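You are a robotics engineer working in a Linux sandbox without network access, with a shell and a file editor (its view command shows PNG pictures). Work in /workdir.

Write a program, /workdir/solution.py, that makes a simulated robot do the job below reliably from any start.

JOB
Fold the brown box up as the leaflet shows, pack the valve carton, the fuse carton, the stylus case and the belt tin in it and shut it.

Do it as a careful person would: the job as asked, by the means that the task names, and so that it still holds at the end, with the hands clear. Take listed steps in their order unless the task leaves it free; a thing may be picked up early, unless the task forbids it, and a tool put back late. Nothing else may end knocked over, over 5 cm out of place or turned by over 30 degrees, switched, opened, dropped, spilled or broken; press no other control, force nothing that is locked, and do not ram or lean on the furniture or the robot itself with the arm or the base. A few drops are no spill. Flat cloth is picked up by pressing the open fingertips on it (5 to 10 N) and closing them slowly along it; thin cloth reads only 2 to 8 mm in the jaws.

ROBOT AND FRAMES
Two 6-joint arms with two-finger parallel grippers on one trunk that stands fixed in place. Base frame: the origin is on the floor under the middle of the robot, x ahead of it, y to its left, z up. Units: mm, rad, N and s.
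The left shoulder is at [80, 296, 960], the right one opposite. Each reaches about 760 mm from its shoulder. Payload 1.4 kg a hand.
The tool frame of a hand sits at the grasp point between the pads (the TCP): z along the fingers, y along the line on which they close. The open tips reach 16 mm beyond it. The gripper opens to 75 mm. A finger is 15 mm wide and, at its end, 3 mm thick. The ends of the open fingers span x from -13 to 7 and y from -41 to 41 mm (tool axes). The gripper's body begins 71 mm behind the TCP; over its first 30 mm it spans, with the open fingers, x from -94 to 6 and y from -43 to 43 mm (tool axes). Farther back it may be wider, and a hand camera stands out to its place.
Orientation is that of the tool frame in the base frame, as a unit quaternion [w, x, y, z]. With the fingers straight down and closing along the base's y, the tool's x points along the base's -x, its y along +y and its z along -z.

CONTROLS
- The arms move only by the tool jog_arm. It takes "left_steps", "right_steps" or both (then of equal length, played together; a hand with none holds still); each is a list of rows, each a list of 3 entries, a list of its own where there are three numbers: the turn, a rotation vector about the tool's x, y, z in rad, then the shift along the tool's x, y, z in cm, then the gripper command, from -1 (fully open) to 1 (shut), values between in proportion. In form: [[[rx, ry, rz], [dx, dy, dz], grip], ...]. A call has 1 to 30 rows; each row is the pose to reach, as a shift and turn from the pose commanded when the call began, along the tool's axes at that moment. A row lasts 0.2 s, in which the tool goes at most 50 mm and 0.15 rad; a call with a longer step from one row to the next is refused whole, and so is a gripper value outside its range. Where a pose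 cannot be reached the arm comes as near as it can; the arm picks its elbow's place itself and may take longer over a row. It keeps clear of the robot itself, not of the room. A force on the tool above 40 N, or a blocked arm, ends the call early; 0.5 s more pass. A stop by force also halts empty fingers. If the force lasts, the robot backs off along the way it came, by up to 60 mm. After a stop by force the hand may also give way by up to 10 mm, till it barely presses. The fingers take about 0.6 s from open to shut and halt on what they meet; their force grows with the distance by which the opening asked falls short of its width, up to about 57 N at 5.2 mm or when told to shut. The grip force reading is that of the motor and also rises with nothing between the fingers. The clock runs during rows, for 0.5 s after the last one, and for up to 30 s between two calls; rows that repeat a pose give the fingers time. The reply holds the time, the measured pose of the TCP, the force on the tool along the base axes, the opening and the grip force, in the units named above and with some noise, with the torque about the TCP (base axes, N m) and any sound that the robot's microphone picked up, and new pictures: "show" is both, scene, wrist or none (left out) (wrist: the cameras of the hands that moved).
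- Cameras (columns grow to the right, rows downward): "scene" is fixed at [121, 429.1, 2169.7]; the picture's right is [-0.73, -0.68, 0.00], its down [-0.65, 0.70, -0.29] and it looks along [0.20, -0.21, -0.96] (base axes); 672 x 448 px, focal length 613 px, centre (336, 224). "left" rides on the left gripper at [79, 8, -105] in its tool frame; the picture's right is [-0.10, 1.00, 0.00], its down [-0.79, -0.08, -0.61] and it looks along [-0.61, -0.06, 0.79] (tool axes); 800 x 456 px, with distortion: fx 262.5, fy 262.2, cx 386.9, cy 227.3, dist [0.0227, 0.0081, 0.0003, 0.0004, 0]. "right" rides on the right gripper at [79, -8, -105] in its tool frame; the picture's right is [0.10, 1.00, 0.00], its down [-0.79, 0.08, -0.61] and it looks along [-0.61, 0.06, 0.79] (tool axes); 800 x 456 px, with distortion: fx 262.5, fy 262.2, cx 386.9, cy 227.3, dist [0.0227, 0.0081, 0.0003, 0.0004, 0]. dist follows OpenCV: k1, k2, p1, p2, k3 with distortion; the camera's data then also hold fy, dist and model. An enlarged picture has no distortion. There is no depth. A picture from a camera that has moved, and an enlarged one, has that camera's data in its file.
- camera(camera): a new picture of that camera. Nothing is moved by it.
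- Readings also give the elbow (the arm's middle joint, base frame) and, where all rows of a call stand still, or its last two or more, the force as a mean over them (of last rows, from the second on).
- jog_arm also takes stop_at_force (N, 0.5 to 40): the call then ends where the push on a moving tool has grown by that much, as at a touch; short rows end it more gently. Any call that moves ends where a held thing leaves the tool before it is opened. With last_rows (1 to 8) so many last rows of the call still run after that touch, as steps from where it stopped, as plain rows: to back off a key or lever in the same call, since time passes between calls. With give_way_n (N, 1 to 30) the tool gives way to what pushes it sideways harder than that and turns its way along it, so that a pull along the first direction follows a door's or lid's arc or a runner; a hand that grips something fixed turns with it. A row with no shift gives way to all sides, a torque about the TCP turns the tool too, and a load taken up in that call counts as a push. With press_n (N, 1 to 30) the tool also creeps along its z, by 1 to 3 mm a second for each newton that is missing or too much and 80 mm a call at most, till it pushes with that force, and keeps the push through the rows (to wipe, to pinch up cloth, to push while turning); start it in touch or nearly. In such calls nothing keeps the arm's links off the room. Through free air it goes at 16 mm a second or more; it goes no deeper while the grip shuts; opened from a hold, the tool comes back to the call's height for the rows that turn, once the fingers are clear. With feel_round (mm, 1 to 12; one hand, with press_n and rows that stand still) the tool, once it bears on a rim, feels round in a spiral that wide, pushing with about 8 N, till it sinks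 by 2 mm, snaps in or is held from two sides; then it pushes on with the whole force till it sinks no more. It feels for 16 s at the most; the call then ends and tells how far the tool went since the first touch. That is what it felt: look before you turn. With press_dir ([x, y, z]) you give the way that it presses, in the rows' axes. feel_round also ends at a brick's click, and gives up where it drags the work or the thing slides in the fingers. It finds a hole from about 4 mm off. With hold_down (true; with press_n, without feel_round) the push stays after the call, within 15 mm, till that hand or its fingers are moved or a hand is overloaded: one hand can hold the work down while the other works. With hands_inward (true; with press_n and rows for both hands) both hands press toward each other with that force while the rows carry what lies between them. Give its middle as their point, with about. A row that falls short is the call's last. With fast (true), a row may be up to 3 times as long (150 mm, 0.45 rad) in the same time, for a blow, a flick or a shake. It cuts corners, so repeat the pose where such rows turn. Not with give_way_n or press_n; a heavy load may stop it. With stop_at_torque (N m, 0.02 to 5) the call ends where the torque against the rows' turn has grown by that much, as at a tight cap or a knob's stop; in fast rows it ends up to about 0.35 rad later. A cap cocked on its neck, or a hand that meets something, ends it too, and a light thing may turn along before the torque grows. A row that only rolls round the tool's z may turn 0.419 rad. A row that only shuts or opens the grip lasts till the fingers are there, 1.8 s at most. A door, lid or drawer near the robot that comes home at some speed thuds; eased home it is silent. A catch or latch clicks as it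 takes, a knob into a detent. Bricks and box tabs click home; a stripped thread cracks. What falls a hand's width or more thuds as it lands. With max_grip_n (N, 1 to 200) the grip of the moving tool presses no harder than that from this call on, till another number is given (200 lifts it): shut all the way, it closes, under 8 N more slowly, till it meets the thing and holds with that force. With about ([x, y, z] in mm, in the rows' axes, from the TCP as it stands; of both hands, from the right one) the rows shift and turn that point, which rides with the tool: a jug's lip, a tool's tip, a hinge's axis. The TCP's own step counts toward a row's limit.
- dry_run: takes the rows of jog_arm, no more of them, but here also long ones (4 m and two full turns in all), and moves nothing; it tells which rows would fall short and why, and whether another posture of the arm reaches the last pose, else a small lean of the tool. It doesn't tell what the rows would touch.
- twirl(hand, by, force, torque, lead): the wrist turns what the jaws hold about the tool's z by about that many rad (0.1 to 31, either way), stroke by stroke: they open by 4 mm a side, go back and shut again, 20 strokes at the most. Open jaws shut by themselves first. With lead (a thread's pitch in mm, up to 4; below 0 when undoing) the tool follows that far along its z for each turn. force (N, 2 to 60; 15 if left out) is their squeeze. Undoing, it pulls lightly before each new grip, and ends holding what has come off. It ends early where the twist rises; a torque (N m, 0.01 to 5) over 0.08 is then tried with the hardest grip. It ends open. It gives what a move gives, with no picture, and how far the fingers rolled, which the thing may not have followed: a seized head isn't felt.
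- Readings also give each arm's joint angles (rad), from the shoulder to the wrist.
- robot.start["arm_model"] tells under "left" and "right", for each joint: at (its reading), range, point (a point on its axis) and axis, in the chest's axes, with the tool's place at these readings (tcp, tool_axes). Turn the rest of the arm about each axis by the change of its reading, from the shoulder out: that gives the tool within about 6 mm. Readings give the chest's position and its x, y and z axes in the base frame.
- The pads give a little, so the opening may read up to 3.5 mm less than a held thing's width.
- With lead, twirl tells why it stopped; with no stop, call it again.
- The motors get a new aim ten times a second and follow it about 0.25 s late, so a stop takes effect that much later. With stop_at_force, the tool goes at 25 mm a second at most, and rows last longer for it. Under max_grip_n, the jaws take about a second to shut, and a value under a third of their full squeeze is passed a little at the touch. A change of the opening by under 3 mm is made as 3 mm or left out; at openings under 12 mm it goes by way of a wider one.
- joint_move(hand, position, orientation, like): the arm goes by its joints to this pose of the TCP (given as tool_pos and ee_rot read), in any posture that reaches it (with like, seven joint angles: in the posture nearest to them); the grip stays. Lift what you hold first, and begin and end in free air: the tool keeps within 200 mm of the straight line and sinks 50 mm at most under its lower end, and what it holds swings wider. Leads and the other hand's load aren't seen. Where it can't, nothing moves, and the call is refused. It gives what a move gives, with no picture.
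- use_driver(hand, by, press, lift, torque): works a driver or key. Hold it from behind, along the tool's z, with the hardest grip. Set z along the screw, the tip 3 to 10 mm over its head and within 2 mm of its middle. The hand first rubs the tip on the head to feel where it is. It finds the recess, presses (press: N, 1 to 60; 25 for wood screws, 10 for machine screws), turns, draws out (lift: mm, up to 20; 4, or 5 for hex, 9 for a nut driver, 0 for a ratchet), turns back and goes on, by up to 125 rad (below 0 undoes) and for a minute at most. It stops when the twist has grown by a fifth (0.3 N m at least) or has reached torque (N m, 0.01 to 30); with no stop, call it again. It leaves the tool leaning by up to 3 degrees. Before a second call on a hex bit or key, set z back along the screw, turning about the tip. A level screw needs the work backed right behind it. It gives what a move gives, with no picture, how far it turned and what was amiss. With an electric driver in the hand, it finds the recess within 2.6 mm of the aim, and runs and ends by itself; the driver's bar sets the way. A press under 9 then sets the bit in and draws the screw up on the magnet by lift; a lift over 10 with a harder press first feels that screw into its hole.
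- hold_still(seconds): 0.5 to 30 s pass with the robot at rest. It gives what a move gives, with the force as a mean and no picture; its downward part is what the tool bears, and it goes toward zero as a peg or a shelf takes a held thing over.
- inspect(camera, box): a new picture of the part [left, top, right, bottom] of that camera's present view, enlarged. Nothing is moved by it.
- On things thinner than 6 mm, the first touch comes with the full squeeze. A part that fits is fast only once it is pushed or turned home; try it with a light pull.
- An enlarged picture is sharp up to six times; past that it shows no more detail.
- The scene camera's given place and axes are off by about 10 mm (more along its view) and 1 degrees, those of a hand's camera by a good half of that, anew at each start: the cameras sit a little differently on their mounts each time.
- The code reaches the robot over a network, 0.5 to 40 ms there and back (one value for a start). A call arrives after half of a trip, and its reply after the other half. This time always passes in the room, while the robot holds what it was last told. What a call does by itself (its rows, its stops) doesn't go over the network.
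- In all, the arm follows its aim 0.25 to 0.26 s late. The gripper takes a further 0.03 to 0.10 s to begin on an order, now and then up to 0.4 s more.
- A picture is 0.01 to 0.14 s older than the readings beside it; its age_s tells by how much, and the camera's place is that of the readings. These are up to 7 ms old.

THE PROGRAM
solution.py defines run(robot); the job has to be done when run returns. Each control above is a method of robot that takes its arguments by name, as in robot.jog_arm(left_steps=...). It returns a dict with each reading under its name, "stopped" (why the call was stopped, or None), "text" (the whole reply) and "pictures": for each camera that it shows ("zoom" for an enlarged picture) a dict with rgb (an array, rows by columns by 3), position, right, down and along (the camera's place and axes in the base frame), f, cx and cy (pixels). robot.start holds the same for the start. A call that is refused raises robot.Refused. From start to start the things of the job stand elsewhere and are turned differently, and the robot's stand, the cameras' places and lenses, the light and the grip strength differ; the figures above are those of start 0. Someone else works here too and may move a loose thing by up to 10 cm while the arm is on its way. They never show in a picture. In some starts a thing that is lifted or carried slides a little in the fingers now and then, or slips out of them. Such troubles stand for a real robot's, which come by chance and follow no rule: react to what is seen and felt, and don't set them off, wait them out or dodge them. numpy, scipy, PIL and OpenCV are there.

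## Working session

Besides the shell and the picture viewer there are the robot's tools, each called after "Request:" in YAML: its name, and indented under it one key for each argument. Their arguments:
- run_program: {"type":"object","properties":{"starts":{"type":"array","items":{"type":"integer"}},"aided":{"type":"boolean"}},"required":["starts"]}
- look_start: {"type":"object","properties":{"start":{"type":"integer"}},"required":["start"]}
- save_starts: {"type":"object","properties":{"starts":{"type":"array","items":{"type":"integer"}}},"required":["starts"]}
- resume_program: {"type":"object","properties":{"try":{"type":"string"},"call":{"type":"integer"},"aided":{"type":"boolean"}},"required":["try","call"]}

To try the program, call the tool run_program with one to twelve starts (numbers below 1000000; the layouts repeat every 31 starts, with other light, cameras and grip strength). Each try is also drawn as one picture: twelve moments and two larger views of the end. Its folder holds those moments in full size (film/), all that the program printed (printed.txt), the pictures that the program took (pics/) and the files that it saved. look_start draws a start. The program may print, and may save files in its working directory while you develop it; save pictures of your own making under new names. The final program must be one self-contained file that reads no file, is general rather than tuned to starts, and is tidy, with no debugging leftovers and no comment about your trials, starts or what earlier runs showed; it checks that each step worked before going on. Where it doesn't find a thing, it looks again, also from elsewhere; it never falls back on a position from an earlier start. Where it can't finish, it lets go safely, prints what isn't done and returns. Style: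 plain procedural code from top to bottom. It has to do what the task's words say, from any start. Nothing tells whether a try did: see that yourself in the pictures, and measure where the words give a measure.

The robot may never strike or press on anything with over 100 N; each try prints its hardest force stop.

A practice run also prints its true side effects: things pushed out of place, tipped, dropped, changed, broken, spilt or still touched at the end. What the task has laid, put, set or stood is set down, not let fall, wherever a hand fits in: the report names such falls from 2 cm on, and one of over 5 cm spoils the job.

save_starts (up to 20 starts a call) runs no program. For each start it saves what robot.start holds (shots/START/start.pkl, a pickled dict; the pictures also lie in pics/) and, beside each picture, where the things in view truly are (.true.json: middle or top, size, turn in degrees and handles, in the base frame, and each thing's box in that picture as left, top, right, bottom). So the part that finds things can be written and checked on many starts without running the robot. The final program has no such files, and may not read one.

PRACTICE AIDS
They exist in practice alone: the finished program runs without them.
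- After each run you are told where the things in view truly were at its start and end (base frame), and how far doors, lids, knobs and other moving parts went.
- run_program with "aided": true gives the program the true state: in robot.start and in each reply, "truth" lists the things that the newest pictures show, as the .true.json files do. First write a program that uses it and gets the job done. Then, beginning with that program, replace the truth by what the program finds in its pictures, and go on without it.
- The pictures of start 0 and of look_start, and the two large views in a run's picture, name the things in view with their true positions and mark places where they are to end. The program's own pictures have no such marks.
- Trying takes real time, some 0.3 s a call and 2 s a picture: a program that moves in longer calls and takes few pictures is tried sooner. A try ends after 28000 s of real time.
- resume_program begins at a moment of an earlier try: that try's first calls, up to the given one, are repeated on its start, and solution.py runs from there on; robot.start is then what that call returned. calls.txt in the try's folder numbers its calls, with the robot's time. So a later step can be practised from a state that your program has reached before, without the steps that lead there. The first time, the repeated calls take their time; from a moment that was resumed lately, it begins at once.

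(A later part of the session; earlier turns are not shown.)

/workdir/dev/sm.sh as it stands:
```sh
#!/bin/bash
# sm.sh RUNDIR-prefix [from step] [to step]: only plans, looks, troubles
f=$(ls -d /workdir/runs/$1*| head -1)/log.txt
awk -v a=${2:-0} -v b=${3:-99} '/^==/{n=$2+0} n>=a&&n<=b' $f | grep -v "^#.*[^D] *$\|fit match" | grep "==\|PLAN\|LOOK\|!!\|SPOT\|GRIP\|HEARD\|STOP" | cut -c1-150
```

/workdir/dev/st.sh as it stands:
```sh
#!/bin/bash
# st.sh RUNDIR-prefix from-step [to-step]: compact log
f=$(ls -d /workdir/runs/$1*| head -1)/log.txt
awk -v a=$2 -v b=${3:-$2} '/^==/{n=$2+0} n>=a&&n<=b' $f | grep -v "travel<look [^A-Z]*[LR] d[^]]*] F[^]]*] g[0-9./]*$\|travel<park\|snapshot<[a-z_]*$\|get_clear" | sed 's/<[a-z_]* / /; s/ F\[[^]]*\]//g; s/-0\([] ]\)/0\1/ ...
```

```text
truly, at the end (base frame, mm): brown box middle [388.0, 18.0, 741.0], turned -11.0 degrees; brown box left back ear middle [332.0, 97.0, 766.0], turned to 89.4 degrees (shut 90.0, open 0.0); order board middle [467.0, -208.0, 745.0], turned -88.0 degrees; brown box back wall middle [401.0, 87.0, 766.0], turned to 87.5 degrees (shut 90.0, open 0.0); brown box left lid wing middle [300.0, 41.0, 769.0], turned to 93.8 degrees (shut 90.0, open 0.0); brown box wall top middle [375.0, -46.0, 790.0], turned to 87.3 degrees (shut 90.0, open 0.0); putty tin middle [570.0, -425.0, 757.0], turned -100.0 degrees; brown box left side middle [293.0, 37.0, 766.0], turned to 89.7 degrees (shut 90.0, open 0.0); brown box front wall middle [374.0, -50.0, 766.0], turned to 89.4 degrees (shut 90.0, open 0.0); brown box inner wall middle [376.0, -43.0, 766.0], turned to 91.9 degrees (shut 90.0, open 0.0); brown box lid middle [389.0, 25.0, 787.0], turned to 95.0 degrees (shut 90.0, open 0.0)
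truly, parts that move: brown box left side turns from 90 (shut) to 0 (open) degrees: 0 at the start, 0 to 137.1 on the way, 89.7 at the end; brown box left front ear turns from 90 (shut) to 0 (open) degrees: -0 at the start, -2.8 to 139.3 on the way, 89.6 at the end; brown box left back ear turns from 90 (shut) to 0 (open) degrees: 0 at the start, -2.8 to 140.1 on the way, 89.4 at the end; brown box left lid wing turns from 90 (shut) to 0 (open) degrees: 0 at the start, 0 to 170.7 on the way, 93.8 at the end; brown box front wall turns from 90 (shut) to 0 (open) degrees: -0 at the start, -5.1 to 91.3 on the way, 89.4 at the end; brown box back wall turns from 90 (shut) to 0 (open) degrees: -0 at the start, -0.8 to 90.5 on the way, 87.5 at the end; brown box wall top turns from 90 (shut) to 0 (open) degrees: -0 at the start, -0.1 to 97.6 on the way, 87.3 at the end; brown box inner wall turns from 90 (shut) to 0 (open) degrees: -0 at the start, -0 to 104.1 on the way, 91.9 at the end
0:37 1:37 2:45 3:59 4:31 5:49 6:4 7:38 8:78 9:26 10:23 11:24 12:14 13:12 14:12 15:15 16:6 real 1140s cpu 110s

start 49: the program ran to its end; ended at 1252 s after 510 calls; force stops 0; side effects: none; picture: runs/091_start49/film.png
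truly, at the start (base frame, mm): brown box middle [387.0, 125.0, 741.0], turned -5.0 degrees; valve carton middle [657.0, -267.0, 762.0], turned 91.0 degrees; brown box inside top [387.0, 127.0, 743.0], turned -5.0 degrees; fuse carton middle [589.0, -236.0, 762.0], turned 76.0 degrees; stylus case middle [516.0, -266.0, 760.0], turned 97.0 degrees; belt tin middle [444.0, -230.0, 759.0], turned 85.0 degrees; brown box left side middle [267.0, 136.0, 741.0], turned to 0.0 degrees (shut 90.0, open 0.0); brown box left front ear middle [258.0, 42.0, 741.0], turned to -0.0 degrees (shut 90.0, open 0.0); brown box front wall middle [378.0, 32.0, 741.0], turned to -0.0 degrees (shut 90.0, open 0.0); brown box wall top middle [376.0, 5.0, 741.0], turned to -0.0 degrees (shut 90.0, open 0.0); brown box inner wall middle [373.0, -22.0, 741.0], turned to -0.0 degrees (shut 90.0, open 0.0); brown box left back ear middle [275.0, 228.0, 741.0], turned to 0.0 degrees (shut 90.0, open 0.0); brown box back wall middle [395.0, 218.0, 741.0], turned to -0.0 degrees (shut 90.0, open 0.0); brown box right side middle [507.0, 114.0, 741.0], turned to 0.0 degrees (shut 90.0, open 0.0); brown box right front ear middle [498.0, 20.0, 741.0], turned to -0.0 degrees (shut 90.0, open 0.0); brown box right back ear middle [515.0, 207.0, 741.0], turned to 0.0 degrees (shut 90.0, open 0.0)
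truly, at the end (base frame, mm): brown box middle [354.0, 31.0, 741.0], turned -11.0 degrees; brown box inside top [354.0, 33.0, 743.0], turned -11.0 degrees; brown box left back ear middle [298.0, 109.0, 766.0], turned to 89.4 degrees (shut 90.0, open 0.0); putty tin middle [520.0, -425.0, 757.0], turned -100.0 degrees; brown box back wall middle [367.0, 100.0, 766.0], turned to 87.6 degrees (shut 90.0, open 0.0); brown box left lid wing middle [266.0, 54.0, 768.0], turned to 94.2 degrees (shut 90.0, open 0.0); brown box left side middle [259.0, 50.0, 766.0], turned to 89.7 degrees (shut 90.0, open 0.0); order board middle [543.0, -248.0, 745.0], turned 85.0 degrees; brown box lid middle [355.0, 38.0, 786.0], turned to 95.3 degrees (shut 90.0, open 0.0); brown box wall top middle [341.0, -34.0, 789.0], turned to 92.2 degrees (shut 90.0, open 0.0); brown box front wall middle [341.0, -37.0, 766.0], turned to 89.4 degrees (shut 90.0, open 0.0); brown box left front ear middle [275.0, -21.0, 766.0], turned to 89.6 degrees (shut 90.0, open 0.0); brown box inner wall middle [342.0, -30.0, 766.0], turned to 87.3 degrees (shut 90.0, open 0.0); brown box lid flap middle [343.0, -25.0, 763.0], turned to 84.0 degrees (shut 90.0, open 0.0); record brush middle [615.0, -425.0, 759.0], turned -8.0 degrees
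truly, parts that move: brown box left side turns from 90 (shut) to 0 (open) degrees: 0 at the start, 0 to 136.1 on the way, 89.7 at the end; brown box left front ear turns from 90 (shut) to 0 (open) degrees: -0 at the start, -1.9 to 140.7 on the way, 89.6 at the end; brown box front wall turns from 90 (shut) to 0 (open) degrees: -0 at the start, -5.8 to 91.3 on the way, 89.4 at the end; brown box wall top turns from 90 (shut) to 0 (open) degrees: -0 at the start, -0.2 to 98.1 on the way, 92.2 at the end; brown box inner wall turns from 90 (shut) to 0 (open) degrees: -0 at the start, -0 to 103.3 on the way, 87.3 at the end; brown box left back ear turns from 90 (shut) to 0 (open) degrees: 0 at the start, -1.9 to 139 on the way, 89.4 at the end; brown box back wall turns from 90 (shut) to 0 (open) degrees: -0 at the start, -0.8 to 90.5 on the way, 87.6 at the end; brown box right side turns from 90 (shut) to 0 (open) degrees: 0 at the start, -0.1 to 136.9 on the way, 89.2 at the end
0:37 1:34 2:34 3:59 4:34 5:49 6:4 7:38 8:65 9:58 10:23 11:16 12:12 13:12 14:13 15:15 16:6 real 1159s cpu 102s

start 51: the program ran to its end; ended at 1168 s after 488 calls; force stops 0; side effects: none; picture: runs/091_start51/film.png
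truly, at the start (base frame, mm): brown box middle [463.0, 122.0, 741.0], turned -25.0 degrees; valve carton middle [359.0, -190.0, 762.0], turned -88.0 degrees; brown box inside top [464.0, 124.0, 743.0], turned -25.0 degrees; fuse carton middle [427.0, -220.0, 762.0], turned -103.0 degrees; stylus case middle [499.0, -190.0, 760.0], turned -82.0 degrees; belt tin middle [572.0, -225.0, 759.0], turned -94.0 degrees; brown box left front ear middle [314.0, 86.0, 741.0], turned to -0.0 degrees (shut 90.0, open 0.0); brown box left side middle [353.0, 173.0, 741.0], turned to 0.0 degrees (shut 90.0, open 0.0); brown box inner wall middle [402.0, -12.0, 741.0], turned to -0.0 degrees (shut 90.0, open 0.0); brown box wall top middle [413.0, 13.0, 741.0], turned to -0.0 degrees (shut 90.0, open 0.0); brown box front wall middle [424.0, 38.0, 741.0], turned to -0.0 degrees (shut 90.0, open 0.0); brown box left back ear middle [392.0, 257.0, 741.0], turned to 0.0 degrees (shut 90.0, open 0.0); brown box right front ear middle [533.0, -14.0, 741.0], turned to -0.0 degrees (shut 90.0, open 0.0); brown box back wall middle [502.0, 207.0, 741.0], turned to -0.0 degrees (shut 90.0, open 0.0); brown box right side middle [573.0, 72.0, 741.0], turned to 0.0 degrees (shut 90.0, open 0.0); putty tin middle [570.0, -425.0, 757.0], turned -100.0 degrees
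truly, at the end (base frame, mm): brown box middle [399.0, 115.0, 741.0], turned 3.0 degrees; brown box inside top [399.0, 116.0, 743.0], turned 3.0 degrees; brown box left back ear middle [326.0, 177.0, 766.0], turned to 89.4 degrees (shut 90.0, open 0.0); brown box back wall middle [395.0, 185.0, 766.0], turned to 87.5 degrees (shut 90.0, open 0.0); brown box left lid wing middle [308.0, 114.0, 768.0], turned to 90.7 degrees (shut 90.0, open 0.0); brown box left side middle [303.0, 109.0, 766.0], turned to 89.8 degrees (shut 90.0, open 0.0); brown box lid middle [399.0, 122.0, 786.0], turned to 95.4 degrees (shut 90.0, open 0.0); order board middle [473.0, -208.0, 745.0], turned -94.0 degrees; putty tin middle [570.0, -425.0, 757.0], turned -100.0 degrees; brown box left front ear middle [336.0, 45.0, 766.0], turned to 89.6 degrees (shut 90.0, open 0.0); brown box wall top middle [403.0, 49.0, 789.0], turned to 90.8 degrees (shut 90.0, open 0.0); brown box lid flap middle [403.0, 57.0, 763.0], turned to 83.9 degrees (shut 90.0, open 0.0); brown box right side middle [496.0, 120.0, 766.0], turned to 89.8 degrees (shut 90.0, open 0.0); brown box inner wall middle [403.0, 53.0, 766.0], turned to 88.7 degrees (shut 90.0, open 0.0); brown box front wall middle [403.0, 46.0, 766.0], turned to 89.4 degrees (shut 90.0, open 0.0)
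truly, parts that move: brown box left front ear turns from 90 (shut) to 0 (open) degrees: -0 at the start, -2.1 to 139.4 on the way, 89.6 at the end; brown box left side turns from 90 (shut) to 0 (open) degrees: 0 at the start, 0 to 136.3 on the way, 89.8 at the end; brown box inner wall turns from 90 (shut) to 0 (open) degrees: -0 at the start, -0.1 to 105.6 on the way, 88.7 at the end; brown box wall top turns from 90 (shut) to 0 (open) degrees: -0 at the start, -0.2 to 97.6 on the way, 90.8 at the end; brown box front wall turns from 90 (shut) to 0 (open) degrees: -0 at the start, -2.5 to 91.4 on the way, 89.4 at the end; brown box left back ear turns from 90 (shut) to 0 (open) degrees: 0 at the start, -2.1 to 140.2 on the way, 89.4 at the end; brown box right front ear turns from 90 (shut) to 0 (open) degrees: -0 at the start, -1.6 to 140.2 on the way, 89.6 at the end; brown box back wall turns from 90 (shut) to 0 (open) degrees: -0 at the start, -0.7 to 90.5 on the way, 87.5 at the end
While trying to fold the right wing: a move ended early: stopped in row 6 (left hand): the arm was blocked (hand on something outside); the commanded pose is now the measured one
While trying to fold the right wing: the left hand did not get hold of the right lid wing
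0:37 1:36 2:42 3:59 4:33 5:51 6:4 7:46 8:54 9:26 10:23 11:14 12:13 13:14 14:14 15:15 16:6 real 1099s cpu 98s

start 54: the program ran to its end; ended at 1227 s after 501 calls; force stops 0; side effects: none; picture: runs/091_start54/film.png
truly, at the start (base frame, mm): brown box middle [438.0, 115.0, 741.0], turned 24.0 degrees; valve carton middle [326.0, -165.0, 762.0], turned -92.0 degrees; brown box inside top [438.0, 116.0, 743.0], turned 24.0 degrees; fuse carton middle [392.0, -200.0, 762.0], turned -107.0 degrees; stylus case middle [466.0, -175.0, 760.0], turned -86.0 degrees; belt tin middle [536.0, -215.0, 759.0], turned -98.0 degrees; brown box left back ear middle [291.0, 151.0, 741.0], turned to 0.0 degrees (shut 90.0, open 0.0); brown box left side middle [328.0, 66.0, 741.0], turned to 0.0 degrees (shut 90.0, open 0.0); brown box left lid wing middle [264.0, 240.0, 741.0], turned to 0.0 degrees (shut 90.0, open 0.0); brown box left front ear middle [366.0, -21.0, 741.0], turned to -0.0 degrees (shut 90.0, open 0.0); order board middle [439.0, -191.0, 745.0], turned -98.0 degrees; brown box back wall middle [401.0, 200.0, 741.0], turned to -0.0 degrees (shut 90.0, open 0.0); brown box lid middle [366.0, 281.0, 741.0], turned to 0.0 degrees (shut 90.0, open 0.0); brown box front wall middle [476.0, 29.0, 741.0], turned to -0.0 degrees (shut 90.0, open 0.0); brown box wall top middle [486.0, 4.0, 741.0], turned to -0.0 degrees (shut 90.0, open 0.0); brown box lid flap middle [333.0, 357.0, 741.0], turned to 0.0 degrees (shut 90.0, open 0.0)
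truly, at the end (base frame, mm): brown box middle [359.0, 130.0, 741.0], turned -12.0 degrees; brown box inside top [359.0, 131.0, 743.0], turned -12.0 degrees; brown box back wall middle [374.0, 198.0, 766.0], turned to 87.5 degrees (shut 90.0, open 0.0); brown box left lid wing middle [271.0, 154.0, 769.0], turned to 92.9 degrees (shut 90.0, open 0.0); brown box left side middle [264.0, 150.0, 766.0], turned to 89.7 degrees (shut 90.0, open 0.0); brown box lid middle [360.0, 137.0, 787.0], turned to 94.9 degrees (shut 90.0, open 0.0); order board middle [439.0, -191.0, 745.0], turned -98.0 degrees; putty tin middle [520.0, -475.0, 757.0], turned -100.0 degrees; brown box wall top middle [345.0, 65.0, 790.0], turned to 83.5 degrees (shut 90.0, open 0.0); brown box lid flap middle [346.0, 73.0, 764.0], turned to 84.3 degrees (shut 90.0, open 0.0); brown box inner wall middle [345.0, 69.0, 767.0], turned to 96.0 degrees (shut 90.0, open 0.0); brown box front wall middle [344.0, 62.0, 766.0], turned to 89.5 degrees (shut 90.0, open 0.0); brown box right side middle [453.0, 109.0, 766.0], turned to 89.7 degrees (shut 90.0, open 0.0); record brush middle [615.0, -475.0, 759.0], turned -8.0 degrees
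truly, parts that move: brown box left back ear turns from 90 (shut) to 0 (open) degrees: 0 at the start, -1.7 to 140 on the way, 89.4 at the end; brown box left side turns from 90 (shut) to 0 (open) degrees: 0 at the start, 0 to 135.7 on the way, 89.7 at the end; brown box left lid wing turns from 90 (shut) to 0 (open) degrees: 0 at the start, 0 to 167.5 on the way, 92.9 at the end; brown box left front ear turns from 90 (shut) to 0 (open) degrees: -0 at the start, -1.6 to 139.1 on the way, 89.6 at the end; brown box back wall turns from 90 (shut) to 0 (open) degrees: -0 at the start, -0.8 to 90.5 on the way, 87.5 at the end; brown box lid turns from 90 (shut) to 0 (open) degrees: 0 at the start, -0.8 to 94.9 on the way, 94.9 at the end; brown box front wall turns from 90 (shut) to 0 (open) degrees: -0 at the start, -4.4 to 91.4 on the way, 89.5 at the end; brown box wall top turns from 90 (shut) to 0 (open) degrees: -0 at the start, -0.1 to 96 on the way, 83.5 at the end
While trying to fold the ears in: the left hand did not get hold of the left back ear
While trying to fold the left wing: the left hand did not get hold of the left lid wing
0:37 1:27 2:44 3:73 4:25 5:39 6:4 7:58 8:64 9:34 10:15 11:14 12:12 13:12 14:21 15:15 16:6 real 1132s cpu 107s

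start 55: the program ran to its end; ended at 1437 s after 603 calls; force stops 0; side effects: none; picture: runs/091_start55/film.png
truly, at the start (base frame, mm): brown box middle [513.0, 82.0, 741.0], turned 11.0 degrees; valve carton middle [443.0, -376.0, 762.0], turned 5.0 degrees; brown box inside top [513.0, 83.0, 743.0], turned 11.0 degrees; fuse carton middle [470.0, -306.0, 762.0], turned -11.0 degrees; stylus case middle [437.0, -235.0, 760.0], turned 11.0 degrees; belt tin middle [469.0, -161.0, 759.0], turned -2.0 degrees; brown box left side middle [394.0, 59.0, 741.0], turned to 0.0 degrees (shut 90.0, open 0.0); brown box left back ear middle [377.0, 150.0, 741.0], turned to 0.0 degrees (shut 90.0, open 0.0); brown box left front ear middle [413.0, -35.0, 741.0], turned to -0.0 degrees (shut 90.0, open 0.0); brown box left lid wing middle [370.0, 242.0, 741.0], turned to 0.0 degrees (shut 90.0, open 0.0); brown box back wall middle [495.0, 173.0, 741.0], turned to -0.0 degrees (shut 90.0, open 0.0); brown box front wall middle [531.0, -10.0, 741.0], turned to -0.0 degrees (shut 90.0, open 0.0); brown box wall top middle [536.0, -37.0, 741.0], turned to -0.0 degrees (shut 90.0, open 0.0); brown box lid middle [478.0, 260.0, 741.0], turned to -0.0 degrees (shut 90.0, open 0.0); brown box inner wall middle [541.0, -63.0, 741.0], turned to -0.0 degrees (shut 90.0, open 0.0); brown box lid flap middle [463.0, 342.0, 741.0], turned to 0.0 degrees (shut 90.0, open 0.0)
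truly, at the end (base frame, mm): brown box middle [444.0, 56.0, 741.0], turned -11.0 degrees; brown box inside top [444.0, 58.0, 743.0], turned -11.0 degrees; order board middle [456.0, -261.0, 745.0], turned -1.0 degrees; brown box left back ear middle [389.0, 134.0, 766.0], turned to 89.4 degrees (shut 90.0, open 0.0); brown box left lid wing middle [356.0, 79.0, 768.0], turned to 92.9 degrees (shut 90.0, open 0.0); brown box left side middle [349.0, 75.0, 766.0], turned to 89.7 degrees (shut 90.0, open 0.0); brown box back wall middle [458.0, 125.0, 766.0], turned to 87.6 degrees (shut 90.0, open 0.0); brown box lid middle [445.0, 63.0, 786.0], turned to 95.4 degrees (shut 90.0, open 0.0); putty tin middle [620.0, -475.0, 757.0], turned -100.0 degrees; brown box wall top middle [431.0, -9.0, 789.0], turned to 92.1 degrees (shut 90.0, open 0.0)
truly, parts that move: brown box left side turns from 90 (shut) to 0 (open) degrees: 0 at the start, 0 to 135.8 on the way, 89.7 at the end; brown box left back ear turns from 90 (shut) to 0 (open) degrees: 0 at the start, -1.7 to 139.5 on the way, 89.4 at the end; brown box left front ear turns from 90 (shut) to 0 (open) degrees: -0 at the start, -1.6 to 139.6 on the way, 89.6 at the end; brown box left lid wing turns from 90 (shut) to 0 (open) degrees: 0 at the start, 0 to 167.2 on the way, 92.9 at the end; brown box back wall turns from 90 (shut) to 0 (open) degrees: -0 at the start, -0.8 to 90.6 on the way, 87.6 at the end; brown box front wall turns from 90 (shut) to 0 (open) degrees: -0 at the start, -4.2 to 91.4 on the way, 89.4 at the end; brown box wall top turns from 90 (shut) to 0 (open) degrees: -0 at the start, -0.2 to 93.2 on the way, 92.1 at the end; brown box lid turns from 90 (shut) to 0 (open) degrees: -0 at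 the start, -0.9 to 95.4 on the way, 95.4 at the end
0:37 1:42 2:35 3:51 4:34 5:49 6:4 7:54 8:73 9:118 10:23 11:24 12:13 13:12 14:12 15:15 16:6 real 1288s cpu 125s

start 56: the program ran to its end; ended at 1238 s after 502 calls; force stops 0; side effects: none; picture: runs/091_start56/film.png
truly, at the start (base frame, mm): brown box middle [397.0, 125.0, 741.0], turned 6.0 degrees; valve carton middle [492.0, -175.0, 762.0], turned 110.0 degrees; brown box inside top [397.0, 127.0, 743.0], turned 6.0 degrees; fuse carton middle [418.0, -168.0, 762.0], turned 95.0 degrees; stylus case middle [359.0, -220.0, 760.0], turned 116.0 degrees; belt tin middle [279.0, -209.0, 759.0], turned 104.0 degrees; brown box left front ear middle [287.0, 18.0, 741.0], turned to -0.0 degrees (shut 90.0, open 0.0); brown box left side middle [277.0, 113.0, 741.0], turned to 0.0 degrees (shut 90.0, open 0.0); brown box front wall middle [407.0, 33.0, 741.0], turned to -0.0 degrees (shut 90.0, open 0.0); brown box left back ear middle [268.0, 205.0, 741.0], turned to 0.0 degrees (shut 90.0, open 0.0); brown box wall top middle [410.0, 5.0, 741.0], turned to -0.0 degrees (shut 90.0, open 0.0); brown box inner wall middle [413.0, -21.0, 741.0], turned to -0.0 degrees (shut 90.0, open 0.0); brown box back wall middle [388.0, 218.0, 741.0], turned to -0.0 degrees (shut 90.0, open 0.0); brown box left lid wing middle [269.0, 297.0, 741.0], turned to 0.0 degrees (shut 90.0, open 0.0); brown box right front ear middle [527.0, 43.0, 741.0], turned to -0.0 degrees (shut 90.0, open 0.0); brown box right side middle [517.0, 138.0, 741.0], turned to 0.0 degrees (shut 90.0, open 0.0)
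truly, at the end (base frame, mm): brown box middle [369.0, 155.0, 741.0], turned -7.0 degrees; brown box inside top [369.0, 157.0, 743.0], turned -7.0 degrees; brown box left back ear middle [308.0, 229.0, 766.0], turned to 89.4 degrees (shut 90.0, open 0.0); brown box back wall middle [377.0, 225.0, 766.0], turned to 87.5 degrees (shut 90.0, open 0.0); brown box left lid wing middle [279.0, 171.0, 768.0], turned to 92.5 degrees (shut 90.0, open 0.0); brown box left side middle [273.0, 167.0, 766.0], turned to 89.7 degrees (shut 90.0, open 0.0); brown box lid middle [369.0, 162.0, 787.0], turned to 95.1 degrees (shut 90.0, open 0.0); putty tin middle [470.0, -375.0, 757.0], turned -100.0 degrees; order board middle [378.0, -194.0, 745.0], turned 104.0 degrees; brown box left front ear middle [293.0, 98.0, 766.0], turned to 89.6 degrees (shut 90.0, open 0.0); brown box wall top middle [360.0, 90.0, 790.0], turned to 87.4 degrees (shut 90.0, open 0.0); brown box lid flap middle [361.0, 98.0, 764.0], turned to 84.4 degrees (shut 90.0, open 0.0); brown box inner wall middle [361.0, 93.0, 766.0], turned to 92.0 degrees (shut 90.0, open 0.0); brown box front wall middle [360.0, 86.0, 766.0], turned to 89.4 degrees (shut 90.0, open 0.0); brown box right side middle [464.0, 143.0, 766.0], turned to 89.7 degrees (shut 90.0, open 0.0); record brush middle [565.0, -375.0, 759.0], turned -8.0 degrees
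truly, parts that move: brown box left front ear turns from 90 (shut) to 0 (open) degrees: -0 at the start, -1.8 to 139.6 on the way, 89.6 at the end; brown box left side turns from 90 (shut) to 0 (open) degrees: 0 at the start, 0 to 136 on the way, 89.7 at the end; brown box front wall turns from 90 (shut) to 0 (open) degrees: -0 at the start, -3.7 to 91.3 on the way, 89.4 at the end; brown box left back ear turns from 90 (shut) to 0 (open) degrees: 0 at the start, -1.9 to 139.9 on the way, 89.4 at the end; brown box wall top turns from 90 (shut) to 0 (open) degrees: -0 at the start, -0.1 to 97.6 on the way, 87.4 at the end; brown box inner wall turns from 90 (shut) to 0 (open) degrees: -0 at the start, -0 to 105.7 on the way, 92 at the end; brown box back wall turns from 90 (shut) to 0 (open) degrees: -0 at the start, -0.5 to 90.5 on the way, 87.5 at the end; brown box left lid wing turns from 90 (shut) to 0 (open) degrees: 0 at the start, 0 to 164.7 on the way, 92.5 at the end
0:37 1:42 2:34 3:59 4:24 5:49 6:4 7:50 8:65 9:26 10:16 11:15 12:12 13:12 14:35 15:15 16:6 real 1153s cpu 113s

start 58: the program ran to its end; ended at 1371 s after 584 calls; force stops 0; side effects: none; picture: runs/091_start58/film.png
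truly, at the start (base frame, mm): brown box middle [494.0, 203.0, 741.0], turned -13.0 degrees; valve carton middle [421.0, -115.0, 762.0], turned -103.0 degrees; brown box inside top [494.0, 204.0, 743.0], turned -13.0 degrees; fuse carton middle [479.0, -161.0, 762.0], turned -118.0 degrees; stylus case middle [556.0, -151.0, 760.0], turned -97.0 degrees; belt tin middle [617.0, -204.0, 759.0], turned -109.0 degrees; brown box left front ear middle [355.0, 138.0, 741.0], turned to -0.0 degrees (shut 90.0, open 0.0); brown box left side middle [376.0, 230.0, 741.0], turned to 0.0 degrees (shut 90.0, open 0.0); brown box wall top middle [466.0, 85.0, 741.0], turned to -0.0 degrees (shut 90.0, open 0.0); brown box front wall middle [472.0, 112.0, 741.0], turned to -0.0 degrees (shut 90.0, open 0.0); brown box inner wall middle [460.0, 59.0, 741.0], turned to -0.0 degrees (shut 90.0, open 0.0); brown box left back ear middle [397.0, 320.0, 741.0], turned to 0.0 degrees (shut 90.0, open 0.0); brown box back wall middle [515.0, 293.0, 741.0], turned to -0.0 degrees (shut 90.0, open 0.0); brown box right front ear middle [589.0, 83.0, 741.0], turned to -0.0 degrees (shut 90.0, open 0.0); order board middle [526.0, -162.0, 745.0], turned -109.0 degrees; brown box right side middle [611.0, 175.0, 741.0], turned to 0.0 degrees (shut 90.0, open 0.0)
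truly, at the end (base frame, mm): brown box middle [439.0, 57.0, 741.0], turned -11.0 degrees; brown box inside top [439.0, 59.0, 743.0], turned -11.0 degrees; brown box left back ear middle [384.0, 136.0, 766.0], turned to 89.4 degrees (shut 90.0, open 0.0); brown box left lid wing middle [350.0, 80.0, 768.0], turned to 91.5 degrees (shut 90.0, open 0.0); brown box left side middle [344.0, 76.0, 766.0], turned to 89.7 degrees (shut 90.0, open 0.0); brown box back wall middle [453.0, 126.0, 766.0], turned to 87.5 degrees (shut 90.0, open 0.0); brown box lid middle [440.0, 64.0, 786.0], turned to 95.2 degrees (shut 90.0, open 0.0); order board middle [526.0, -162.0, 745.0], turned -109.0 degrees; putty tin middle [620.0, -375.0, 757.0], turned -100.0 degrees; brown box wall top middle [426.0, -7.0, 790.0], turned to 88.7 degrees (shut 90.0, open 0.0); brown box front wall middle [425.0, -11.0, 766.0], turned to 89.4 degrees (shut 90.0, open 0.0)
truly, parts that move: brown box left front ear turns from 90 (shut) to 0 (open) degrees: -0 at the start, -1.7 to 139.9 on the way, 89.6 at the end; brown box left side turns from 90 (shut) to 0 (open) degrees: 0 at the start, 0 to 135.8 on the way, 89.7 at the end; brown box wall top turns from 90 (shut) to 0 (open) degrees: -0 at the start, -0.2 to 98.3 on the way, 88.7 at the end; brown box front wall turns from 90 (shut) to 0 (open) degrees: -0 at the start, -3.7 to 91.3 on the way, 89.4 at the end; brown box inner wall turns from 90 (shut) to 0 (open) degrees: -0 at the start, -0 to 105.1 on the way, 91.3 at the end; brown box left back ear turns from 90 (shut) to 0 (open) degrees: 0 at the start, -1.7 to 139.5 on the way, 89.4 at the end; brown box back wall turns from 90 (shut) to 0 (open) degrees: -0 at the start, -0.9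 to 90.5 on the way, 87.5 at the end; brown box right front ear turns from 90 (shut) to 0 (open) degrees: -0 at the start, -3.5 to 140.1 on the way, 89.6 at the end
While trying to roll the front wall over the ears: a move was stopped again and again
While trying to fold the right wing: a move ended early: stopped in row 6 (left hand): the arm was blocked (hand on something outside); the commanded pose is now the measured one
While trying to fold the right wing: the left hand did not get hold of the right lid wing
0:37 1:34 2:50 3:59 4:31 5:90 6:4 7:71 8:70 9:22 10:23 11:24 12:22 13:12 14:13 15:15 16:6 real 1235s cpu 120s
```

```bash
cd /workdir; dev/st.sh 091_start45 5 6 | tail -42; dev/st.sh 091_start45 10 10; dev/st.sh 091_start45 16 16
```

```text
#239 follow R d[1 7 4] g50 WT70 LF95
#240 follow R d[-1 2 4] g49 WT65 IW7 LF93 RF101
#241 follow R d[-1 -4 4] g49 WT72 RS86
#242 follow R d[-1 -3 0] g49 WT82 RF98 RS88
#243 follow R d[1 -4 1] g50 WT92 IW16 RF91 RS90
#244 follow R d[1 -2 7] g43 WT94
#245 follow R d[0 -1 6] g43 
#246 follow R d[2 -2 6] g43 WT96
#247 follow R d[1 -3 5] g37 
#248 follow R d[-3 0 -16] g37.4/2 IW56 LF91
#249 follow R d[-2 1 -18] g37 IW59
#250 follow R d[-2 2 -12] g37.4/2
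#251 follow R d[-1 4 -6] g37.4/2 IW57
#252 follow R d[-1 4 -3] g37.4/2 FW89 RF90
#253 roll_front_wall R d[-3 4 -5] g8.5/56 brown[356 218 741 -9 0] FW90 IW106 WT74
#254 roll_front_wall R d[-1 0 1] g24 WT78 IW101
#255 roll_front_wall L d[-3 0 -1] g2.0/57 brown[353 222 743 -8 0]
#256 set_jaws L d[-2 0 0] g29 
#257 leave_hold L d[0 1 1] g29 
   fit match 0.78 support 101 doubt 0.3 {}
   fit match 0.45 support 63 doubt 0.6 {'FW': (49, 2.7)}
   fit match 0.54 support 76 doubt 0.5 {'FW': (50, 7.0)}
   LOOK [351 217 -8] err [-2 -7 0]
== 6 lock the tabs
   PLAN [351 217 -8] margin 26 worth 0 
#262 travel R d[-2 0 -2] g0.0/39
#263 press_wall_top R d[-4 -2 -8] g0.0/39
#264 press_wall_top R d[-3 -2 -2] g0.0/40
#266 travel L d[-3 -2 -1] g31 
#267 take_hold L d[-3 -2 0] g31 
#268 set_jaws L d[-4 -1 -2] g2.0/57 brown[350 223 742 -8 0]
#269 slide_to L d[1 -2 0] g2.0/58 brown[385 222 743 -10 0]
#270 set_jaws L d[0 -1 0] g29 
#271 leave_hold L d[0 0 2] g29 
   fit match 0.88 support 130 doubt 0.2 {}
   LOOK [385 219 -9] err [0 -4 1]
   PLAN [385 219 -9] margin 26 worth 0 
#275 travel R d[-4 -1 -1] g0.0/44
#276 press_wall_top R d[-4 0 -6] g0.0/44 brown[385 222 741 -10 0] WT81 IW98 HEARD click, click
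#277 press_wall_top R d[-4 -2 0] g0.0/44
#278 press_wall_top R d[-1 0 -7] g0.0/44
#279 press_wall_top R d[-1 -2 0] g0.0/44
== 10 raise the back wall
#422 travel L d[-1 0 0] g32 
#423 take_hold L d[-1 -1 -1] g32 
#424 set_jaws L d[-3 -1 -2] g2.0/57
#425 slide_to L d[1 -2 1] g2.0/57 brown[351 161 743 -3 0]
#426 set_jaws L d[1 -2 1] g29 
#427 leave_hold L d[0 -2 2] g29 
   fit match 0.73 support 97 doubt 0.3 {}
   LOOK [351 156 -2] err [1 -7 1] FL50/54
   PLAN [351 156 -2] margin 17 worth 0 
#430 travel L d[-1 1 -2] g40 
#431 take_hold L d[0 0 0] g40 
#432 set_jaws L d[0 0 0] g8.7/57 brown[350 163 743 -3 1]
#433 work_front_wall L d[2 -2 0] g8.5/58 brown[359 221 810 0 86] IW107 WT73 BW86 LID18 LB89
#434 work_front_wall L d[-2 -1 0] g8.5/58 brown[349 163 742 -2 1] LB83 RB83 BW33
#435 work_front_wall L d[-1 4 -2] g12.8/57 brown[350 167 741 -2 0] IW102 WT78
#436 work_front_wall L d[-2 2 1] g23 
#437 set_jaws L d[-2 2 1] g29 
#438 leave_hold L d[-2 -1 0] g29 
   fit match 0.76 support 105 doubt 0.3 {'BW': (31, 1.8), 'LID': (17, 2.1)}
   LOOK [351 164 -2] err [1 -6 0] RB77/83 LB79/83 IW99/102
   PLAN [351 164 -2] margin 26 worth 0 
#442 travel R d[-1 -1 -2] g0.0/44
#443 press_wall_top R d[-5 -2 -10] g0.0/43
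#444 press_wall_top R d[-5 -1 0] g0.0/44 brown[350 169 741 -2 0]
== 16 press the lid and the tabs home
   PLAN [354 156 -3] margin 26 worth 0 
#514 travel R d[-2 1 -1] g0.0/39
#515 press_wall_top R d[-5 -1 -8] g0.0/39
#516 press_wall_top R d[-5 -1 0] g0.0/39
#517 press_home R d[-4 -5 -8] g0.0/39
#518 press_home R d[-1 1 2] g0.0/39
   !! 0:37 1:35 2:49 3:59 4:29 5:51 6:19 7:37 8:79 9:26 10:23 11:14 12:12 13:12 14:15 15:15 16:6 real 1200s cpu 136s
```

```bash
cd /workdir; for r in runs/09[01]_start*; do echo "$(basename $r | sed 's/_start/_/'): $(awk '/^==/{n=$2+0} n>=5' $r/log.txt | grep -E "HEARD|press_wall_top.*F\[.* -?[12][0-9]\]|^== (10|16)|work_front.*WT" | grep -v "^#[0-9]* travel" | sed -E 's/^#[0-9]+ ([a-z]{4})[a-z_<]* [LR] (d\[[^]]*\]) F\[[^]]*\] g[0-9.\/]*/\1\2/; s/ (brown|valve|fuse|stylus|belt)\[[^]]*\]//g; s/ (IW|BW|LID|LB|RB|FW|LF|RF|LS|RS|LW|RW|FL)[0-9]+//g; s/^== ([0-9]+).*/|\1/; s/HEARD//; s/click/c/g; s/workd\[[^]]*\]/w/; s/rolld\[[^]]*\]/r/; s/presd//' | tr '\n' ' ')"; done
```

```text
090_1: [-5 1 -3] WT81  c, c |10 w WT72 w WT78 [-3 3 -5] WT83 |16 [-4 1 -5] WT85 
090_10: [-3 1 -3] WT82  c, c |10 w WT78 w WT74 w WT81 [-5 2 -5] WT84 |16 [-3 1 -4] 
090_11: [-1 1 -1] WT83  c, c |10 w WT78 w WT82 [-3 -0 -4] WT90 |16 [-3 0 -4] WT94 
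090_13: [-3 1 -3] WT82  c, c |10 w WT74 w WT84 [-3 0 -5] |16 [-3 1 -7] WT94 
090_15: [-3 1 -2] WT84  c, c |10 w WT76 w WT82 [-4 1 -5] WT85 |16 [-3 2 -4] WT93 
090_19: [-3 -0 -3] WT81  c, c |10 w WT75 w WT83 [-3 2 -6] 
090_22: [-2 3 -2] WT82  c, c |10 w WT74 w WT79 [-3 1 -5] WT84 |16 [-2 2 -5] WT94 
090_28: [-2 -1 -4] WT80  c, c |10 w WT74 w WT82 [-4 1 -4] |16 [-4 -1 -5] 
090_4: r WT79  c, c |10 w WT72 w WT82 [-4 2 -4] |16 [-4 -1 -5] WT90 
090_5: [-2 1 -1] WT83  c, c |10 w WT75 w WT80 [-2 -0 -3] WT89 |16 [-1 -1 -2] 
090_6: [-4 2 -3] WT82  c, c |10 w WT65 w WT75 [-4 2 -4] WT81  c, c |16 [-3 2 -4] WT89 
090_8: [-1 1 -1] WT82  c, c |10 w WT77 w WT80 [-0 1 -4] WT89 |16 [0 0 -3] 
091_33: [-2 2 -1] WT84  c, c |10 w WT72 w WT78 [-3 2 -1] WT81 |16 [-1 4 -2] WT88 
091_34: [-2 1 -4] WT83  c, c |10 w WT70 w WT81  c, c [-4 1 -3] WT82 |16 [-1 1 -3] WT84 
091_43: [-3 0 -3] WT81  c, c |10 w WT70 w WT82  c, c [-4 2 -5] |16 [-4 0 -5] WT86 
091_45: [-4 -2 -8] [-4 0 -6] WT81  c, c [-1 -0 -7] |10 w WT73 w WT78 [-5 -2 -10] |16 [-5 -1 -8] 
091_47: [-3 1 -2] WT82  c, c |10 w WT76 w WT82 [-2 1 -5] WT87 |16 [-3 0 -5] WT89 
091_48: [-1 -1 -3]  c, c |10 w WT76 w WT82 [-3 0 -5] WT87 |16 [-4 -2 -6] 
091_49: [-2 2 -2] WT83  c, c |10 w WT78 w WT84 [-5 1 -4] WT89 |16 [-4 -1 -3] WT93 
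091_51: [-1 3 -0] WT84  c, c |10 w WT81 w WT75 w WT81 [-2 1 -2] WT84 |16 [-2 2 -2] WT92 
091_54: [-4 2 -3] WT82  c, c |10 w WT69 w WT81  c, c [-5 -0 -4] |16 [-4 -0 -4] WT84 
091_55: [-2 0 -1] WT81  c, c |10 w WT77 w WT84 [-3 1 -1] |16 [-4 0 -4] WT93 
091_56: [-5 2 -2] WT83  c, c |10 w WT76 w WT84 [-4 0 -2] WT86 |16 [-3 2 -3] WT88 
091_58: [0 1 -3] WT82  c, c |10 w WT76 w WT83 [-3 1 -4] WT85 |16 [-2 -0 -4] WT89 
```

```bash
cd /workdir; dev/st.sh 091_start58 5 5 | sed -n '28,75p' | cut -c1-120
```

```text
#237 follow R d[0 2 0] g50 WT58 RF108 RS79
#238 follow R d[1 2 1] g50 WT68 RS83
#239 follow R d[0 2 2] g50 WT75 LF106 RS86
#240 follow R d[1 1 2] g50 WT86 RF104 LF100 RS90
#241 follow R d[-1 4 0] g50 WT84 IW8 RF97 LF92
#242 follow R d[-1 1 1] g50 WT87
#243 follow R d[0 0 -1] g50 WT96 IW15 RF94 LF90
#244 follow R d[-1 2 5] g43 
#245 follow R d[1 2 5] g43 RF92
#246 follow R d[1 1 3] g43 WT98 IW20
#247 follow R d[0 0 2] g36 IW23 RF90
#248 follow R d[0 1 -2] g36 IW36
#249 follow R d[-1 1 -6] g36.9/2 IW45
#250 follow R d[1 1 -8] g37.2/2 IW47
#251 follow R d[-1 2 -3] g37.2/3
#252 follow R d[0 3 2] g37.2/3 brown[443 119 742 -23 0] STOP stopped in row 2 (right hand): the held thing left the tool
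#253 follow R d[0 3 2] g37.2/3 STOP stopped in row 1 (right hand): the held thing left the tool; the commanded pose 
#254 follow R d[2 3 2] g37.2/2 STOP stopped in row 1 (right hand): the held thing left the tool; the commanded pose 
#255 follow R d[1 3 2] g37.2/3 FW90 STOP stopped in row 1 (right hand): the held thing left the tool; the commanded pose
#256 follow R d[1 3 2] g37.2/2 STOP stopped in row 1 (right hand): the held thing left the tool; the commanded pose 
   !! While trying to roll the front wall over the ears: a move was stopped again and again
#260 anchor<park
#264 anchor<park
#265 travel L d[2 0 3] g74 RF78
   fit match 0.59 support 103 doubt 0.3 {}
   fit match 0.82 support 137 doubt 0.4 {'FW': (52, 1.3)}
   fit match 0.63 support 107 doubt 0.4 {'FW': (50, 9.4)}
   LOOK [444 120 -23] err [-1 -5 0] IW56/25 WT50/57
   PLAN [444 120 -23] margin 26 worth -6 
#267 travel L d[1 1 0] g36 
#268 take_hold L d[-2 -1 -1] g36 
#269 set_jaws L d[-1 -1 0] g2.3/57 LS81 LF80
#270 roll_front_wall L d[-1 -1 -3] g2.3/57 LS89 LF86
#271 travel R d[-2 0 -2] g74 
#272 roll_front_wall R d[1 1 -1] g74 
#273 follow R d[0 1 0] g74 FW54
#274 follow R d[0 -2 -2] g74 FW56 RS77
#275 follow R d[0 -2 -2] g74 FW61 RF80
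#276 follow R d[0 -3 -2] g74 FW64
#277 follow R d[0 -4 -3] g74 FW68 LF88 RF82 RS75
#278 follow R d[0 -3 -4] g74 WT54 FW74 RF88
#279 follow R d[-1 1 0] g56.6/2 brown[447 124 743 -22 1] WT52 FW82 RF98
#280 follow R d[-1 5 5] g40 FW90 LF90 RF108 RS78
#281 follow R d[0 5 5] g40 
#282 follow R d[0 5 4] g40 brown[447 124 741 -22 0]
#283 follow R d[0 5 7] g37 WT58 RF110 RS82
#284 follow R d[0 5 7] g37 
#285 follow R d[-1 5 7] g37 
```

```bash
cd /workdir; dev/st.sh 091_start47 7 7 | head -52| cut -c1-110; dev/sm.sh 091_start55 9 9
```

```text
== 7 fold the left wing
   PLAN [401 146 -17] margin 26 worth 0 270
#243 travel L d[0 0 -1] g75 
#244 land L d[-3 1 -3] g74 
#245 pry L d[-4 -1 -4] g63.2/14
#246 pry L d[-4 0 -5] g46 LW11
#247 pry L d[-13 0 -1] g74 
#248 land L d[-3 3 -3] g74 
#249 pry L d[-3 1 -3] g61.0/9
#250 pry L d[-6 0 -4] g46 brown[403 147 742 -18 0] LW58
#251 pry L d[-10 1 -1] g74 LW28
#252 raise_flap L d[1 1 1] g75 
   fit match 0.77 support 152 doubt 0.2 {'LW': (30, 1.0)}
   LOOK [402 148 -18] err [-2 0 0]
   PLAN [402 148 -18] margin 26 worth 0 270
#255 travel L d[0 0 -1] g60 
#256 fold_flap L d[1 0 1] g6.6/6 brown[408 144 744 -19 2] LW52
#257 set_jaws L d[1 0 1] g6.6/6
   !! While trying to fold the left wing: the left hand did not get hold of the left lid wing
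   fit match 0.80 support 140 doubt 0.2 {'LW': (33, 2.5)}
   LOOK [415 140 -21] err [0 -3 0] LW33/29
   PLAN [415 140 -21] margin 26 worth 0 270
#266 travel L d[-1 -1 -1] g60 
#267 fold_flap L d[1 0 1] g6.0/7 brown[422 139 743 -22 1] LW52
#268 set_jaws L d[1 0 1] g6.0/7
   !! While trying to fold the left wing: the left hand did not get hold of the left lid wing
   fit match 0.79 support 141 doubt 0.2 {'LW': (18, 3.8)}
   fit match 0.64 support 146 doubt 0.2 {'LW': (32, 1.9)}
   LOOK [430 138 -24] err [1 -1 0] LW32/29
   PLAN [430 138 -24] margin 26 worth 0 270
#279 travel L d[0 0 -2] g60 
#280 fold_flap L d[1 1 1] g6.0/7 brown[435 135 744 -26 1] LW53
#281 set_jaws L d[1 0 1] g6.0/6
   !! While trying to fold the left wing: the left hand did not get hold of the left lid wing
   fit match 0.87 support 164 doubt 0.2 {'LW': (32, 0.8)}
   LOOK [441 130 -27] err [-1 -3 0]
   PLAN [441 130 -27] margin 26 worth 0 270
#290 travel L d[0 0 -1] g60 
#291 fold_flap L d[1 0 1] g6.7/6 brown[448 127 744 -29 1] LW49
#292 set_jaws L d[1 0 1] g6.7/6
   !! While trying to fold the left wing: the left hand did not get hold of the left lid wing
   fit match 0.89 support 172 doubt 0.2 {'LW': (32, 0.8)}
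   LOOK [452 125 -30] err [-1 -2 0] LW32/29
   PLAN [452 125 -30] margin 26 worth 0 270
#301 travel L d[0 0 -1] g60 
#302 fold_flap L d[3 2 3] g2.0/47 brown[456 126 742 -31 0] LW68
#303 set_jaws L d[3 2 3] g2.0/48
#304 fold_flap L d[4 1 2] g2.0/47 LW70
#305 slide_to L d[7 6 3] g2.0/47 brown[404 125 741 -11 0]
   PLAN [394 124 -10] margin 26 worth 0 
#306 fold_flap L d[4 1 5] g2.0/47 brown[401 128 742 -10 0] LW126
#307 fold_flap L d[1 2 4] g2.0/47 brown[399 127 742 -10 0] LW71
== 9 fold the lid's flap
   PLAN [496 159 32] margin 22 worth 0 180
   LOOK [497 162 32] err [-1 3 1] LW91/94
   PLAN [497 162 32] margin 23 worth 0 180
   LOOK [497 164 32] err [-1 4 -0] LW90/94
   PLAN [497 164 32] margin 23 worth 0 180
   LOOK [497 164 32] err [-0 4 -0] LW90/94
   PLAN [497 164 32] margin 22 worth 0 180
   LOOK [496 165 32] err [-1 3 -0] LW91/94 RW98/95
   PLAN [496 165 32] margin 22 worth 0 180
   LOOK [496 165 32] err [-1 3 -0] LW90/94
   PLAN [496 165 32] margin 21 worth 0 180
   LOOK [496 166 32] err [-0 4 -0] LW90/94
   PLAN [496 166 32] margin 21 worth 0 180
   LOOK [498 157 32] err [-3 2 0]
   PLAN [498 157 32] margin 26 worth 0 180
   PLAN [498 157 32] margin 26 worth 0 
   LOOK [498 157 32] err [-4 2 -0]
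```

```bash
cd /workdir; dev/st.sh 091_start55 9 9 | grep -v "fit match\|PLAN\|LOOK\|raise_flap\|travel" | cut -c1-90 | sed -n '1,16p;42,60p'; for r in runs/09[01]_start*; do echo "$(basename $r | sed 's/_start/_/'): $(awk '/^==/{printf "|%s ", $2} /land<raise/{printf "p"} /fold_flap L.*g[0-9]\./{}' $r/log.txt | sed 's/|[03456] //g; s/|1[0-6] //g')"; done
```

```text
== 9 fold the lid's flap
#381 land L d[-5 3 -3] g74 
#382 pry L d[-6 3 -3] g72.2/14
#383 pry L d[-5 -6 -3] g48 
#384 pry L d[-4 3 0] g74 
#385 land L d[-3 2 -3] g74 
#386 pry L d[-3 4 -3] g71.8/14
#387 pry L d[-3 -4 -3] g42 brown[499 158 742 31 0]
#388 pry L d[-2 3 0] g74 
#401 land L d[-3 2 -2] g74 
#402 pry L d[-4 3 -2] g70.3/9
#403 pry L d[-3 -2 -1] g45 
#404 pry L d[-3 2 0] g75 
#417 land L d[-4 2 -3] g74 
#418 pry L d[-5 2 -3] g69.6/14
#419 pry L d[-4 -9 -5] g28 
090_1: |1 ppp|2 ppp|7 pp|8 pp|9 pp
090_10: |1 pp|2 ppp|7 pp|8 pp|9 pp
090_11: |1 pp|2 ppp|7 pp|8 ppp|9 pp
090_13: |1 pp|2 ppp|7 pp|8 pp|9 pp
090_15: |1 pp|2 pppp|7 pp|8 pp|9 pp
090_19: |1 pp|2 pp|7 pp|8 pp|9 pp
090_22: |1 ppppp|2 ppp|7 pppp|8 pp|9 pp
090_28: |1 pp|2 ppp|7 pp|8 pp|9 pp
090_4: |1 pp|2 pppppp|7 pp|8 pp|9 pp
090_5: |1 pp|2 pp|7 pp|8 pp|9 pp
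090_6: |1 pp|2 pppppp|7 pp|8 ppp|9 ppp
090_8: |1 pp|2 ppp|7 ppp|8 pp|9 pp
091_33: |1 pp|2 ppp|7 pp|8 pppp|9 pp
091_34: |1 pppp|2 pppp|7 pp|8 ppp|9 pp
091_43: |1 pp|2 ppp|7 pp|8 ppp|9 pp
091_45: |1 pp|2 pppp|7 pp|8 pppp|9 pp
091_47: |1 pp|2 ppp|7 pp|8 pppp|9 pp
091_48: |1 pp|2 ppp|7 pp|8 ppppp|9 pp
091_49: |1 pp|2 ppp|7 pp|8 pppp|9 pppp
091_51: |1 pp|2 ppp|7 ppp|8 pp|9 pp
091_54: |1 pp|2 pppp|7 pp|8 ppp|9 pp
091_55: |1 pp|2 pp|7 pp|8 ppp|9 pppppppp
091_56: |1 ppp|2 ppp|7 pp|8 ppp|9 pp
091_58: |1 pp|2 pppp|7 ppp|8 pp|9 pp
```

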